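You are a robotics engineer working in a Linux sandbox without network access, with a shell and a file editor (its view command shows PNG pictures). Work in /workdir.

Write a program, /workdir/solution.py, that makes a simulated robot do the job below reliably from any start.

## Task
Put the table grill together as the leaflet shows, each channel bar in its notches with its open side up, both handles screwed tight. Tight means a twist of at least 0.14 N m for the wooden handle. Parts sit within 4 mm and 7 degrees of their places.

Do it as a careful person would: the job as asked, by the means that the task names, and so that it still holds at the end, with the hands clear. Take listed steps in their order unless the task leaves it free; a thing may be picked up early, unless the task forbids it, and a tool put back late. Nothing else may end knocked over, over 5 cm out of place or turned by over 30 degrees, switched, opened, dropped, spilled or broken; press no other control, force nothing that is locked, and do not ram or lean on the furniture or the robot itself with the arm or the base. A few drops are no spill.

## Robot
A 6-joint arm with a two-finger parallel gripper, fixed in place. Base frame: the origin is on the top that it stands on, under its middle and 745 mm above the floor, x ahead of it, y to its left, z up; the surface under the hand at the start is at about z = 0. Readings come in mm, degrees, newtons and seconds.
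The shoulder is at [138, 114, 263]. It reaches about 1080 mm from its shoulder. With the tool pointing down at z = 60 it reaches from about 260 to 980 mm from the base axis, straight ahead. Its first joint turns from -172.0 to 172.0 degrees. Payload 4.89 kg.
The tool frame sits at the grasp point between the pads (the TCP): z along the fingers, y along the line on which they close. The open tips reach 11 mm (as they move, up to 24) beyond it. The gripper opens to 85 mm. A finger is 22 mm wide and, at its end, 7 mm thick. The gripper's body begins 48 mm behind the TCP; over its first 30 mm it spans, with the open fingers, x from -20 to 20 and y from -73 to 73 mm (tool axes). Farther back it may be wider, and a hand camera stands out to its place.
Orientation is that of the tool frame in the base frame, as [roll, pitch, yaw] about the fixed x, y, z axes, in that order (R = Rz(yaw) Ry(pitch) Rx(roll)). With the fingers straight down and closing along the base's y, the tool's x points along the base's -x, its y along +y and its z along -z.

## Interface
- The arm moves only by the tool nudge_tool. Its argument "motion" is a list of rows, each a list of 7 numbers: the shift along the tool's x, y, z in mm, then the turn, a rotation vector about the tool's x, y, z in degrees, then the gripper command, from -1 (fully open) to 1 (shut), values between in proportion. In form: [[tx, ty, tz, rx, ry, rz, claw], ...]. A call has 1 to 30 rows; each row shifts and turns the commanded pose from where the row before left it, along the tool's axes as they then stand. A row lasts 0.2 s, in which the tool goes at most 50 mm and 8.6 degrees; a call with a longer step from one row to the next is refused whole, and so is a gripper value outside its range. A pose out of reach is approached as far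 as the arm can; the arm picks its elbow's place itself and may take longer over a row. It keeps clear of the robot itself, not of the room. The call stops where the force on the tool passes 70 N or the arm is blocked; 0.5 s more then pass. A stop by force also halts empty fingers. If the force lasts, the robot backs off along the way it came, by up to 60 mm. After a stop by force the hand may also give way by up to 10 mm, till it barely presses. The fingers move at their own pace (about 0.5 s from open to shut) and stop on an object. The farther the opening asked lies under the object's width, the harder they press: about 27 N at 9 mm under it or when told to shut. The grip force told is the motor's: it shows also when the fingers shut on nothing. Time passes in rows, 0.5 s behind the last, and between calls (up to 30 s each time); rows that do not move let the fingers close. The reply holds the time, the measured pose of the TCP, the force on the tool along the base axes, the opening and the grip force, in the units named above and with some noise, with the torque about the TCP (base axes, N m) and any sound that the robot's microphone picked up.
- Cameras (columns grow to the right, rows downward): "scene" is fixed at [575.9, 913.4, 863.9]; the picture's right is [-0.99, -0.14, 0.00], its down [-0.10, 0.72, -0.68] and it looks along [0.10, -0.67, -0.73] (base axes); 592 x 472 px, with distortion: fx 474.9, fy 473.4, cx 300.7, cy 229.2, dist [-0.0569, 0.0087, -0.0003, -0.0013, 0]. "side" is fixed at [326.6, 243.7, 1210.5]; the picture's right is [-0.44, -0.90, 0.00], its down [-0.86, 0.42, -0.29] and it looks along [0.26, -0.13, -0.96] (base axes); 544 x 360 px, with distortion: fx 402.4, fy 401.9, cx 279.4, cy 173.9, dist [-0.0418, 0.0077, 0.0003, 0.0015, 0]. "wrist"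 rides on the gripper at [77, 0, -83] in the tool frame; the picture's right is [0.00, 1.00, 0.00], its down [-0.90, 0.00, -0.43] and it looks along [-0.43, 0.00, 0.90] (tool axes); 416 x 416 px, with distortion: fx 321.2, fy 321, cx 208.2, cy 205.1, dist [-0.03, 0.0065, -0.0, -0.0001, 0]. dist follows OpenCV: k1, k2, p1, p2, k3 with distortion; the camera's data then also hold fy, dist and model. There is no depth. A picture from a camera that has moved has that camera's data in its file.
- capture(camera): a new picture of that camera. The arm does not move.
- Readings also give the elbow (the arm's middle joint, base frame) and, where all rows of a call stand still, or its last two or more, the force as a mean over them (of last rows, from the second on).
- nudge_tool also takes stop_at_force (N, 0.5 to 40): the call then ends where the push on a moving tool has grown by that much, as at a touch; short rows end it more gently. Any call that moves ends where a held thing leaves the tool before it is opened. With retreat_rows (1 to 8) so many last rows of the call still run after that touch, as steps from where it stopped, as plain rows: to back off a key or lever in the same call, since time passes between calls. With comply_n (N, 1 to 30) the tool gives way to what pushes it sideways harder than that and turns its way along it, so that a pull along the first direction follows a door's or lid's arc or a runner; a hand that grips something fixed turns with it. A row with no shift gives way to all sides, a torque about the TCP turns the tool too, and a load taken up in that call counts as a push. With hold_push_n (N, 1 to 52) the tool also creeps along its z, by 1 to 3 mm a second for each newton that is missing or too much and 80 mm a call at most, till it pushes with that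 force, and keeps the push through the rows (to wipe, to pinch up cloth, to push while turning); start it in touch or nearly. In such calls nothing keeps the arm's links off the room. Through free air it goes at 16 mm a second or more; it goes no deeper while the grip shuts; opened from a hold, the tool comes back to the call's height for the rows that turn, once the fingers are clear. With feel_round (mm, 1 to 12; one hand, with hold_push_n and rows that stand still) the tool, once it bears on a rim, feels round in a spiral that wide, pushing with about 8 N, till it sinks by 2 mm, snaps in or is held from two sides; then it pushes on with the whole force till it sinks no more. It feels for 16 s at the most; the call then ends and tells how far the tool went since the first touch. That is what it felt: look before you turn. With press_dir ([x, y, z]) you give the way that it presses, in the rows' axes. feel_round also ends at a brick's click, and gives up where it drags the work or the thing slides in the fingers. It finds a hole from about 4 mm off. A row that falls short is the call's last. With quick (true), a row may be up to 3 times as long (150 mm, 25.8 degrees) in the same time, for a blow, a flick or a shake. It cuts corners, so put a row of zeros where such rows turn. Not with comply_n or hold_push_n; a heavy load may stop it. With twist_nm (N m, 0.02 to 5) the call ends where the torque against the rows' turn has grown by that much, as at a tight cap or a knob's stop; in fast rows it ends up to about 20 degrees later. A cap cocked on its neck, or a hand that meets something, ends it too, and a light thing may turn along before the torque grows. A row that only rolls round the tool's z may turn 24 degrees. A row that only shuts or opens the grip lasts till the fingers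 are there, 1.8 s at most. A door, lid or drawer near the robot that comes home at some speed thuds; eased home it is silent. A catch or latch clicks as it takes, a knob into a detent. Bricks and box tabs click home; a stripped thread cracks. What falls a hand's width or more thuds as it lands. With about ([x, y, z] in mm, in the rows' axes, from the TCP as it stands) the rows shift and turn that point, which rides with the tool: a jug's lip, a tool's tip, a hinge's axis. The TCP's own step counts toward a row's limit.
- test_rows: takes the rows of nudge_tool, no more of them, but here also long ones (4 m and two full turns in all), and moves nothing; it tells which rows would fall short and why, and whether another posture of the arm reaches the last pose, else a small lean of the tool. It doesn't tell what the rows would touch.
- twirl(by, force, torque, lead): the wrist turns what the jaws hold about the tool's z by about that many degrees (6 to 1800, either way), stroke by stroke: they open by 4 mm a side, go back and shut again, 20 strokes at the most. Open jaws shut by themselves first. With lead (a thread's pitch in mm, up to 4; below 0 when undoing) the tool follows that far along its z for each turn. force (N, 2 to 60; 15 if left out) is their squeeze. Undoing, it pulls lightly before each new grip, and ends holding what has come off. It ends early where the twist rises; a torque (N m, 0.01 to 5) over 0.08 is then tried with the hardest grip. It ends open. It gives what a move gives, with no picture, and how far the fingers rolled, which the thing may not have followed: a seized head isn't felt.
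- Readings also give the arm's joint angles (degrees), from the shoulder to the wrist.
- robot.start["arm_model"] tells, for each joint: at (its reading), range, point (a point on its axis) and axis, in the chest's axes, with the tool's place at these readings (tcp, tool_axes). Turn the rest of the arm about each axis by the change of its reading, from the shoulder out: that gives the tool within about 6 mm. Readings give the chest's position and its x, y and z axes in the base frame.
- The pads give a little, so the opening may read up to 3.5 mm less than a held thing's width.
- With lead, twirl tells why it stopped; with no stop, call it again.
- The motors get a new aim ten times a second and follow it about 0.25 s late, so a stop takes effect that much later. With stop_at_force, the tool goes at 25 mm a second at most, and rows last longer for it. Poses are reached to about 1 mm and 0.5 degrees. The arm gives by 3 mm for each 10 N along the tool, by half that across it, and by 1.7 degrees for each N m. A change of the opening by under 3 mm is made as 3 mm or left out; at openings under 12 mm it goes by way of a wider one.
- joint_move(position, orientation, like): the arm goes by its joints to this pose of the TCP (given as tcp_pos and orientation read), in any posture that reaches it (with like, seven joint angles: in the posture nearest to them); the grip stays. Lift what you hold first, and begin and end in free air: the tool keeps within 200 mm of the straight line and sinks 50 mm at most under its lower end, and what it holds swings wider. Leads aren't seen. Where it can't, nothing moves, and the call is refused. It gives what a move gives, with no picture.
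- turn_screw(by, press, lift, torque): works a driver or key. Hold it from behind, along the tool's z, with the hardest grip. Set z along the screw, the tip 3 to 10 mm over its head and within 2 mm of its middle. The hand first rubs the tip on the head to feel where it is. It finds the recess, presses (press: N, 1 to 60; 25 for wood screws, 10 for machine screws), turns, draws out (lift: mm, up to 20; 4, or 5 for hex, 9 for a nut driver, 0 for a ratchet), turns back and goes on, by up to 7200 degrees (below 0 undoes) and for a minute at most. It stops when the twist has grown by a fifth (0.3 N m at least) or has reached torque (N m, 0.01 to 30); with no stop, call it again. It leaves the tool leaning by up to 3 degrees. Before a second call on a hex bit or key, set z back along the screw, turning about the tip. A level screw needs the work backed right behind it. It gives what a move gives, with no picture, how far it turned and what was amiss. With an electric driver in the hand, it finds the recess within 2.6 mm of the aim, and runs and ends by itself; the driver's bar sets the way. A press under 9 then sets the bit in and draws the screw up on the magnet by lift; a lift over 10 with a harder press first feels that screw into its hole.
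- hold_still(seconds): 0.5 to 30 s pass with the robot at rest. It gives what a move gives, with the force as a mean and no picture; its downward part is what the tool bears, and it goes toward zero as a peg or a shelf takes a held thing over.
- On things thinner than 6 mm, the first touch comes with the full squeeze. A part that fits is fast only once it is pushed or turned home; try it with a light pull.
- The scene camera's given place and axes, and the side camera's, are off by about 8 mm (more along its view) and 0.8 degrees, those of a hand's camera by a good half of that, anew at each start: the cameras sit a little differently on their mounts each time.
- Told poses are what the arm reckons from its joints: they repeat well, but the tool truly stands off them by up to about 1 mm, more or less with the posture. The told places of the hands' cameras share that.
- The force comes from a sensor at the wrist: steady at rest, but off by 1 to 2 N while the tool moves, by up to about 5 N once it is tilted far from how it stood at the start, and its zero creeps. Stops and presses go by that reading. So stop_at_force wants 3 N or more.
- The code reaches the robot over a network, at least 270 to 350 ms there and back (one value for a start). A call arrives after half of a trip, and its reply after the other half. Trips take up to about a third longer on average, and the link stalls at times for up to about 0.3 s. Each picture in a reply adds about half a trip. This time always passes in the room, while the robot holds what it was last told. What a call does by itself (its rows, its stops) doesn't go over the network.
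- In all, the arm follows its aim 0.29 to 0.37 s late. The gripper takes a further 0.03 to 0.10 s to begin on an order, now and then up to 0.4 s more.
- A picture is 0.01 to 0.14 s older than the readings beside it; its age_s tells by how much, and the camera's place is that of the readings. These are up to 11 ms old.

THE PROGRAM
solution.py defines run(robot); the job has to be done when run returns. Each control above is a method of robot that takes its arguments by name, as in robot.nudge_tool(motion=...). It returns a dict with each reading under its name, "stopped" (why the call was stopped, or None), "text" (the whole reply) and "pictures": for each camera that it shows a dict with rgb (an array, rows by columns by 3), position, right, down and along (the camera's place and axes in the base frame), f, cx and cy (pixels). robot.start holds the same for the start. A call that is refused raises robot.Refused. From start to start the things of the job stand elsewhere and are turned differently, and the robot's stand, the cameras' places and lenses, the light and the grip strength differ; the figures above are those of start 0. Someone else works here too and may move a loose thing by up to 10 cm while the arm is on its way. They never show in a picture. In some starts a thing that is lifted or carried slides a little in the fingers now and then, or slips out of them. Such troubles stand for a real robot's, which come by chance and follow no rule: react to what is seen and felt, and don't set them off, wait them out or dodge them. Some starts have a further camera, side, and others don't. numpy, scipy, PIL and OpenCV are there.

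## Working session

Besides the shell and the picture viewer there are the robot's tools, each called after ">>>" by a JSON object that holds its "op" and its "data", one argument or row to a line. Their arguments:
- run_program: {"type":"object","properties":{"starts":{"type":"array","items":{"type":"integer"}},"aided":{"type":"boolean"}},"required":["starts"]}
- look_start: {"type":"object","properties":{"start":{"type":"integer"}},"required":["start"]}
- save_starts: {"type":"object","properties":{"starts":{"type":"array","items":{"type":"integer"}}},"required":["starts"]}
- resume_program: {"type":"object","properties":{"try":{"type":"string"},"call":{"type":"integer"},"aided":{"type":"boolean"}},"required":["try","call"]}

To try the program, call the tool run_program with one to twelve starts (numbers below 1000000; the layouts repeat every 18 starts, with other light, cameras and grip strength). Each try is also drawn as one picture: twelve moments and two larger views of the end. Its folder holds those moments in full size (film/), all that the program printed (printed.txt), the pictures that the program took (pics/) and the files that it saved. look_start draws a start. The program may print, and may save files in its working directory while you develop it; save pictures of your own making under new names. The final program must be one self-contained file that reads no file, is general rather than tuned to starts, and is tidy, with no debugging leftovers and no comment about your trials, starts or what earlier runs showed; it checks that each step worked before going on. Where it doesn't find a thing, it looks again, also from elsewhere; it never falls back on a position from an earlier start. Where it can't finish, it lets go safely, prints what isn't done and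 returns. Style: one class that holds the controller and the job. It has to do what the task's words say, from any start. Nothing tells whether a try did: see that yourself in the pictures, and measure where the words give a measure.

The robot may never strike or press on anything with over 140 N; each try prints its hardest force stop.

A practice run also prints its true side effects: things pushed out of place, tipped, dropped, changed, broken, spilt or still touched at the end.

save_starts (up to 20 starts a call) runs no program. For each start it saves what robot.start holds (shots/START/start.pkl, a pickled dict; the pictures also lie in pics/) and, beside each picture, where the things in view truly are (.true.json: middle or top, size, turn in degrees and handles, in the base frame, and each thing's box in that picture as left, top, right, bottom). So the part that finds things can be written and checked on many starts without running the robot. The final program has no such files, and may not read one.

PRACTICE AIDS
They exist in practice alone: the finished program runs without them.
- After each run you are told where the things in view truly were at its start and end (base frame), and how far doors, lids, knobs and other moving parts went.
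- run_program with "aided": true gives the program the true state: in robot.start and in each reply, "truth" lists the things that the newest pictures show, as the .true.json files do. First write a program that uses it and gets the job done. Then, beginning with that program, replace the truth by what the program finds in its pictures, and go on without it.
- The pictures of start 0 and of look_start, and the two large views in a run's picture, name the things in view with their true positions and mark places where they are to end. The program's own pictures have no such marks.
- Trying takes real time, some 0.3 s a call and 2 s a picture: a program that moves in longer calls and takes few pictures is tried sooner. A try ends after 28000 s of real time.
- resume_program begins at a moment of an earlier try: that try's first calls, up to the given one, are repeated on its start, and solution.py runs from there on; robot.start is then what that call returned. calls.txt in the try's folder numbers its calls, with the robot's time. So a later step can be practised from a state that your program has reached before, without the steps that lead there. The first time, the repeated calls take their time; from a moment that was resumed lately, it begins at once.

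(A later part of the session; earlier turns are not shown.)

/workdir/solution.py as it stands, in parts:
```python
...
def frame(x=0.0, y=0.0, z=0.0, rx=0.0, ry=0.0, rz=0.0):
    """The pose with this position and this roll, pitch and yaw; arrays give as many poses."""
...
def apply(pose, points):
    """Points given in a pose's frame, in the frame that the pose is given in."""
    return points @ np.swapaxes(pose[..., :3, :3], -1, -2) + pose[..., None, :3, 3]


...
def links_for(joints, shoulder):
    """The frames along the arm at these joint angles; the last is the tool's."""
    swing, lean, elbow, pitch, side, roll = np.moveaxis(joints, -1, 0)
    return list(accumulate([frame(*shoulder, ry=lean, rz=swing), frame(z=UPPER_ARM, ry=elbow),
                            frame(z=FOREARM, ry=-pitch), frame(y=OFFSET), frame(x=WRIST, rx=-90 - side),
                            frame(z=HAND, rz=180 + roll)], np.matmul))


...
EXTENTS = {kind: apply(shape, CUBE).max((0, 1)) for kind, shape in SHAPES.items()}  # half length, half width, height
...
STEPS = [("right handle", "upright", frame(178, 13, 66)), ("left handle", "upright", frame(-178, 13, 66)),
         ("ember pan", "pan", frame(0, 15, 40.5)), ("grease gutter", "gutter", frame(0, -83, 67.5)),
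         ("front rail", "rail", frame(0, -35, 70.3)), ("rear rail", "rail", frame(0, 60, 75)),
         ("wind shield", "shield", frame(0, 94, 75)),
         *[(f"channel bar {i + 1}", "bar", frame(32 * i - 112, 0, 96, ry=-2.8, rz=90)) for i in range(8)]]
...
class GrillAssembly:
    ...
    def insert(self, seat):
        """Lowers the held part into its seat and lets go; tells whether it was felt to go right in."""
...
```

```bash
cd /workdir && d=$(ls -d runs/0*_start* | awk -F start '$2%18==7' | tr '\n' ' '); for r in $d; do if [ -f $r/log.txt ]; then echo == $r; grep -n -m14 -E "ADVANCE|plan |test_rows|PICK|SHORT" $r/log.txt | cut -c1-260; fi; done | tail -50
```

```text
61:[62 97s p17]   test_rows would fall short: row 12 (row 12: the arm would meet the robot's body; short by 4.0 mm and 1.0 degrees; no clear posture reaches the last pose from here; it doe
62:[63 97s p17]   test_rows would fall short: row 12 (row 12: the arm would meet the robot's body; short by 4.0 mm and 1.0 degrees; no clear posture reaches the last pose from here; it doe
63:[64 97s p17]   test_rows would fall short: row 12 (row 12: the arm would meet the robot's body; short by 4.0 mm and 1.0 degrees; no clear posture reaches the last pose from here; it doe
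64:[65 97s p17]   test_rows would fall short: row 12 (row 12: the arm would meet the robot's body; short by 4.0 mm and 1.0 degrees; no clear posture reaches the last pose from here; it doe
65:[66 97s p17]   test_rows would fall short: row 12 (row 12: the arm would meet the robot's body; short by 4.0 mm and 1.0 degrees; no clear posture reaches the last pose from here; it doe
== runs/019_start7
47:[47 75s p15] ADVANCE upright
50:[51 92s p16]   plan handle 240 NONE 0.0s
51:[53 92s p16]   plan handle 240 cost 0.0 x 12 z 30 tilt 30 mis [-0.  0. -0.] open 48 q [-84.  19. 145. 134.  97. -11.] [ -0.  38. 118. 156. 120. -90.] 0.1s
52:[53 92s p16] PICK handle[ 183.7 -194.5    0. ]
53:[55 97s p16]    nudge_tool []  [186.2, -224.0, 97.5] F [-2.7, -1.5, 1.6] [0.08, -0.35, -0.19] gap 48.0 {'out of reach, approached as far as the arm can': "row 4 (row 4: the arm would meet the robot's body; short by 12.0 mm and 5.0 degrees)"} SHORT 
81:[103 165s p31] ADVANCE upright
84:[106 179s p32]   plan handle 240 NONE 0.0s
85:[108 179s p32]   plan handle 240 cost 0.0 x 12 z 30 tilt 30 mis [-0.  0. -0.] open 48 q [-84.  19. 145. 134.  97. -11.] [ -0.  38. 118. 156. 120. -90.] 0.1s
86:[108 179s p32] PICK handle[ 183.7 -194.5    0. ]
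87:[110 184s p32]    nudge_tool []  [191.2, -210.7, 85.6] F [-2.0, -2.3, 1.3] [0.21, -0.26, -0.18] gap 48.0 {'out of reach, approached as far as the arm can': "row 5 (row 5: the arm would meet the robot's body; short by 6.0 mm and 2.0 degrees)"} SHORT 
88:[112 186s p33]    nudge_tool ['stop_at_force=6']  [191.3, -210.8, 83.8] F [-1.6, -2.3, 1.2] [0.22, -0.22, -0.17] gap 48.0 {'out of reach, approached as far as the arm can': "row 2 (row 2: the arm would meet the robot's body; short by 4.0 mm and 0.0 degrees)
117:[161 254s p48] ADVANCE upright
120:[164 266s p49]   plan handle 240 NONE 0.0s
121:[165 266s p49]   test_rows would fall short: row 3, 4, 5, 6, 7, 8, 9, 10, 11, 12 (row 3: the arm would meet the robot's body; short by 4.0 mm and 7.0 degrees; another posture of the arm r
== runs/021_start7
47:[62 79s p15] ADVANCE upright
50:[67 97s p16]   plan handle 240 NONE 0.0s
51:[68 97s p16]   test_rows would fall short: row 5, 6, 7, 8, 9, 10, 11, 12 (row 5: the arm would meet the robot's body; short by 3.0 mm and 1.0 degrees; no clear posture reaches the last 
52:[69 97s p16]   test_rows would fall short: row 5, 6, 7, 8, 9, 10, 11, 12 (row 5: the arm would meet the robot's body; short by 3.0 mm and 1.0 degrees; no clear posture reaches the last 
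53:[70 97s p16]   test_rows would fall short: row 5, 6, 7, 8, 9, 10, 11, 12 (row 5: the arm would meet the robot's body; short by 3.0 mm and 1.0 degrees; no clear posture reaches the last 
54:[71 97s p16]   test_rows would fall short: row 5, 6, 7, 8, 9, 10, 11, 12 (row 5: the arm would meet the robot's body; short by 3.0 mm and 1.0 degrees; no clear posture reaches the last 
55:[72 97s p16]   test_rows would fall short: row 5, 6, 7, 8, 9, 10, 11, 12 (row 5: the arm would meet the robot's body; short by 3.0 mm and 1.0 degrees; no clear posture reaches the last 
56:[73 97s p16]   test_rows would fall short: row 5, 6, 7, 8, 9, 10, 11, 12 (row 5: the arm would meet the robot's body; short by 3.0 mm and 1.0 degrees; no clear posture reaches the last 
57:[74 97s p16]   test_rows would fall short: row 5, 6, 7, 8, 9, 10, 11, 12 (row 5: the arm would meet the robot's body; short by 3.0 mm and 1.0 degrees; no clear posture reaches the last 
58:[75 97s p16]   test_rows would fall short: row 5, 6, 7, 8, 9, 10, 11, 12 (row 5: the arm would meet the robot's body; short by 3.0 mm and 1.0 degrees; no clear posture reaches the last 
59:[76 97s p16]   test_rows would fall short: row 5, 6, 7, 8, 9, 10, 11, 12 (row 5: the arm would meet the robot's body; short by 3.0 mm and 1.0 degrees; no clear posture reaches the last 
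60:[77 97s p16]   test_rows would fall short: row 5, 6, 7, 8, 9, 10, 11, 12 (row 5: the arm would meet the robot's body; short by 3.0 mm and 1.0 degrees; no clear posture reaches the last 
61:[78 97s p16]   test_rows would fall short: row 5, 6, 7, 8, 9, 10, 11, 12 (row 5: the arm would meet the robot's body; short by 3.0 mm and 1.0 degrees; no clear posture reaches the last 
62:[79 97s p16]   test_rows would fall short: row 5, 6, 7, 8, 9, 10, 11, 12 (row 5: the arm would meet the robot's body; short by 3.0 mm and 1.0 degrees; no clear posture reaches the last 
== runs/027_start61
48:[66 90s p16] ADVANCE upright
51:[70 105s p17]   plan handle 240 NONE 0.0s
52:[71 105s p17]   test_rows would fall short: row 10, 11, 12 (row 10: the arm would meet the robot's body; short by 4.0 mm and 1.0 degrees; another posture of the arm reaches the last pose
53:[72 105s p17]   test_rows would fall short: row 10, 11, 12 (row 10: the arm would meet the robot's body; short by 4.0 mm and 1.0 degrees; another posture of the arm reaches the last pose
54:[73 105s p17]   test_rows would fall short: row 10, 11, 12 (row 10: the arm would meet the robot's body; short by 4.0 mm and 1.0 degrees; another posture of the arm reaches the last pose
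55:[74 105s p17]   test_rows would fall short: row 10, 11, 12 (row 10: the arm would meet the robot's body; short by 4.0 mm and 1.0 degrees; another posture of the arm reaches the last pose
56:[75 105s p17]   test_rows would fall short: row 10, 11, 12 (row 10: the arm would meet the robot's body; short by 4.0 mm and 1.0 degrees; another posture of the arm reaches the last pose
57:[76 105s p17]   test_rows would fall short: row 10, 11, 12 (row 10: the arm would meet the robot's body; short by 4.0 mm and 1.0 degrees; another posture of the arm reaches the last pose
58:[77 105s p17]   test_rows would fall short: row 10, 11, 12 (row 10: the arm would meet the robot's body; short by 4.0 mm and 1.0 degrees; another posture of the arm reaches the last pose
59:[78 105s p17]   test_rows would fall short: row 10, 11, 12 (row 10: the arm would meet the robot's body; short by 4.0 mm and 1.0 degrees; another posture of the arm reaches the last pose
60:[79 105s p17]   test_rows would fall short: row 10, 11, 12 (row 10: the arm would meet the robot's body; short by 4.0 mm and 1.0 degrees; another posture of the arm reaches the last pose
61:[80 105s p17]   test_rows would fall short: row 10, 11, 12 (row 10: the arm would meet the robot's body; short by 4.0 mm and 1.0 degrees; another posture of the arm reaches the last pose
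62:[81 105s p17]   test_rows would fall short: row 10, 11, 12 (row 10: the arm would meet the robot's body; short by 4.0 mm and 1.0 degrees; another posture of the arm reaches the last pose
63:[82 105s p17]   test_rows would fall short: row 10, 11, 12 (row 10: the arm would meet the robot's body; short by 4.0 mm and 1.0 degrees; another posture of the arm reaches the last pose
```

```bash
cd /workdir && cat > dev/m32.py <<'EOF'
import sys; sys.path.insert(0,'/workdir')
from solution import *
# firebox, pan, gutter, rail, rail, shield, 8 bars, 2 handles: x y z turn, as reported at the end of each try
D={141:"549 -280 51 180;550 -295 61 -1;549 -196 77 180;549 -340 92 0;550 -245 87 0;549 -374 116 0;534 -279 104 0;566 -278 104 180;437 -280 104 180;629 -279 104 0;502 -279 104 0;469 -279 104 180;598 -279 104 180;662 -279 104 180;727 -293 93 29;371 -292 93 35",
159:"550 -280 51 180;550 -295 61 0;551 -197 77 180;550 -340 92 0;550 -245 87 0;549 -373 116 0;566 -280 104 0;599 -279 104 180;438 -279 104 180;662 -279 104 0;533 -279 104 0;503 -279 104 180;630 -279 104 180;471 -280 104 180;728 -293 93 46;372 -292 93 46",
124:"513 46 51 -135;524 33 61 45;455 106 77 -135;556 3 92 45;489 71 87 45;578 -22 116 45;572 102 104 45;594 124 104 -136;525 58 104 -135;457 -9 104 45;502 36 104 45;480 13 104 45;435 -33 104 45;547 80 104 45;649 162 93 90;395 -89 93 84",
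125:"533 -321 51 -177;532 -336 61 3;528 -237 77 -177;537 -380 92 3;531 -286 87 3;539 -414 116 3;646 -313 104 -177;550 -319 104 3;517 -320 104 3;486 -322 104 3;582 -318 104 3;454 -323 104 -177;422 -325 104 -177;613 -314 104 -177;711 -323 93 53;356 -344 93 -124",
127:"400 -329 51 180;401 -344 61 -180;400 -246 77 0;400 -389 92 0;401 -294 87 0;401 -423 116 0;481 -329 104 180;385 -329 104 180;321 -328 104 180;289 -329 104 -180;448 -329 104 -180;353 -329 104 0;513 -329 104 180;417 -329 104 0;222 -342 93 43;578 -342 93 37",
128:"399 -329 51 180;400 -344 61 179;401 -246 77 -1;399 -389 92 0;400 -294 87 -1;400 -423 116 0;512 -328 104 179;415 -328 104 -1;480 -327 104 -1;447 -328 104 -1;351 -327 104 179;384 -327 104 -1;320 -327 104 179;288 -327 104 -1;221 -341 93 -93;577 -343 93 36",
129:"487 -323 51 178;486 -339 61 178;490 -241 77 178;486 -384 92 -2;488 -288 87 -2;485 -417 116 -2;503 -323 104 -2;567 -325 104 178;535 -325 104 179;471 -322 104 178;439 -321 104 -2;600 -327 104 -2;408 -321 104 -2;376 -320 104 178;664 -342 93 37;309 -331 93 25",
130:"550 -279 51 180;551 -295 61 0;551 -196 77 179;550 -340 92 0;551 -244 87 0;550 -373 116 0;566 -279 104 -1;631 -279 104 -1;503 -279 104 179;599 -279 104 -1;470 -279 104 179;534 -278 104 -1;439 -281 104 -1;663 -280 104 -1;728 -293 93 29;372 -292 93 45",
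131:"349 -509 51 -84;362 -507 61 -84;266 -518 77 -84;314 -512 87 96;409 -503 92 -84;442 -500 116 96;340 -428 104 95;346 -492 104 -85;337 -397 104 -84;353 -556 104 95;343 -460 104 -85;350 -525 104 -84;355 -589 104 95;359 -621 104 95;379 -685 93 24;345 -331 93 115",
132:"497 -319 51 179;495 -334 61 -1;497 -236 77 -1;496 -379 92 -1;497 -284 87 -1;497 -413 116 -1;545 -317 104 -1;608 -319 104 -1;385 -316 104 179;448 -319 104 -1;416 -316 104 -1;481 -318 104 -1;576 -318 104 180;512 -317 104 179;675 -334 93 41;319 -330 93 -87",
133:"306 -455 51 -89;319 -455 61 -89;223 -458 77 -89;271 -456 87 -89;366 -454 92 -89;400 -454 116 -89;304 -375 104 -89;303 -344 104 92;305 -407 104 91;306 -439 104 91;306 -471 104 -89;306 -503 104 -89;307 -568 104 91;307 -535 104 -89;321 -633 93 152;316 -277 93 128"}
for i,s in D.items():
    A=np.array([r.split() for r in s.split(';')],float); P=apply(inv(frame(*A[0,:2],0,rz=A[0,3])),A[1:,:3])
    W=np.array([apply(seat,np.array([[0,0,EXTENTS[k][2]/2]]))[0] for _,k,seat in STEPS]); E=norm(P[:,None]-W,axis=-1)
    print(i,'all seats taken',len(set(E.argmin(1)))==15,'worst %.1f mm'%E.min(1).max(),'%.0f deg'%abs((A[1:14,3]-A[0,3]+90)%180-90).max())
q=np.random.default_rng(0).uniform([0,40,0,-60,0,0],[0,110,40,265,180,0],(1500000,6)); T=links_for(q,np.array([60,0,263.]))[-1]
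tip=T[:,:3,3]+24*T[:,:3,2]; low=tip[:,2]<16; print('farthest fingertip at bar height',norm(tip[low,:2]-[60,0],axis=1).max().round())
print('nearest point of the bar in 126',(norm(apply(frame(1129,353,rz=-60),np.c_[np.linspace(-85,85,35),np.zeros((35,2))])[:,:2]-[60,0],axis=1).min()-8.5).round())
EOF
python3 dev/m32.py; md5sum solution.py runs/032_start133/solution.py; grep -nE "open\(|pickle|truth|imread|imwrite" solution.py
```

```text
141 all seats taken True worst 1.9 mm 1 deg
159 all seats taken True worst 1.5 mm 0 deg
124 all seats taken True worst 2.8 mm 1 deg
125 all seats taken True worst 2.4 mm 0 deg
127 all seats taken True worst 1.2 mm 0 deg
128 all seats taken True worst 2.1 mm 1 deg
129 all seats taken True worst 1.6 mm 1 deg
130 all seats taken True worst 2.6 mm 1 deg
131 all seats taken True worst 2.0 mm 1 deg
132 all seats taken True worst 2.4 mm 1 deg
133 all seats taken True worst 2.1 mm 1 deg
farthest fingertip at bar height 1082.0
nearest point of the bar in 126 1103.0
d133495a090974cbf48dbd3ca4b606dd  solution.py
d133495a090974cbf48dbd3ca4b606dd  runs/032_start133/solution.py
```

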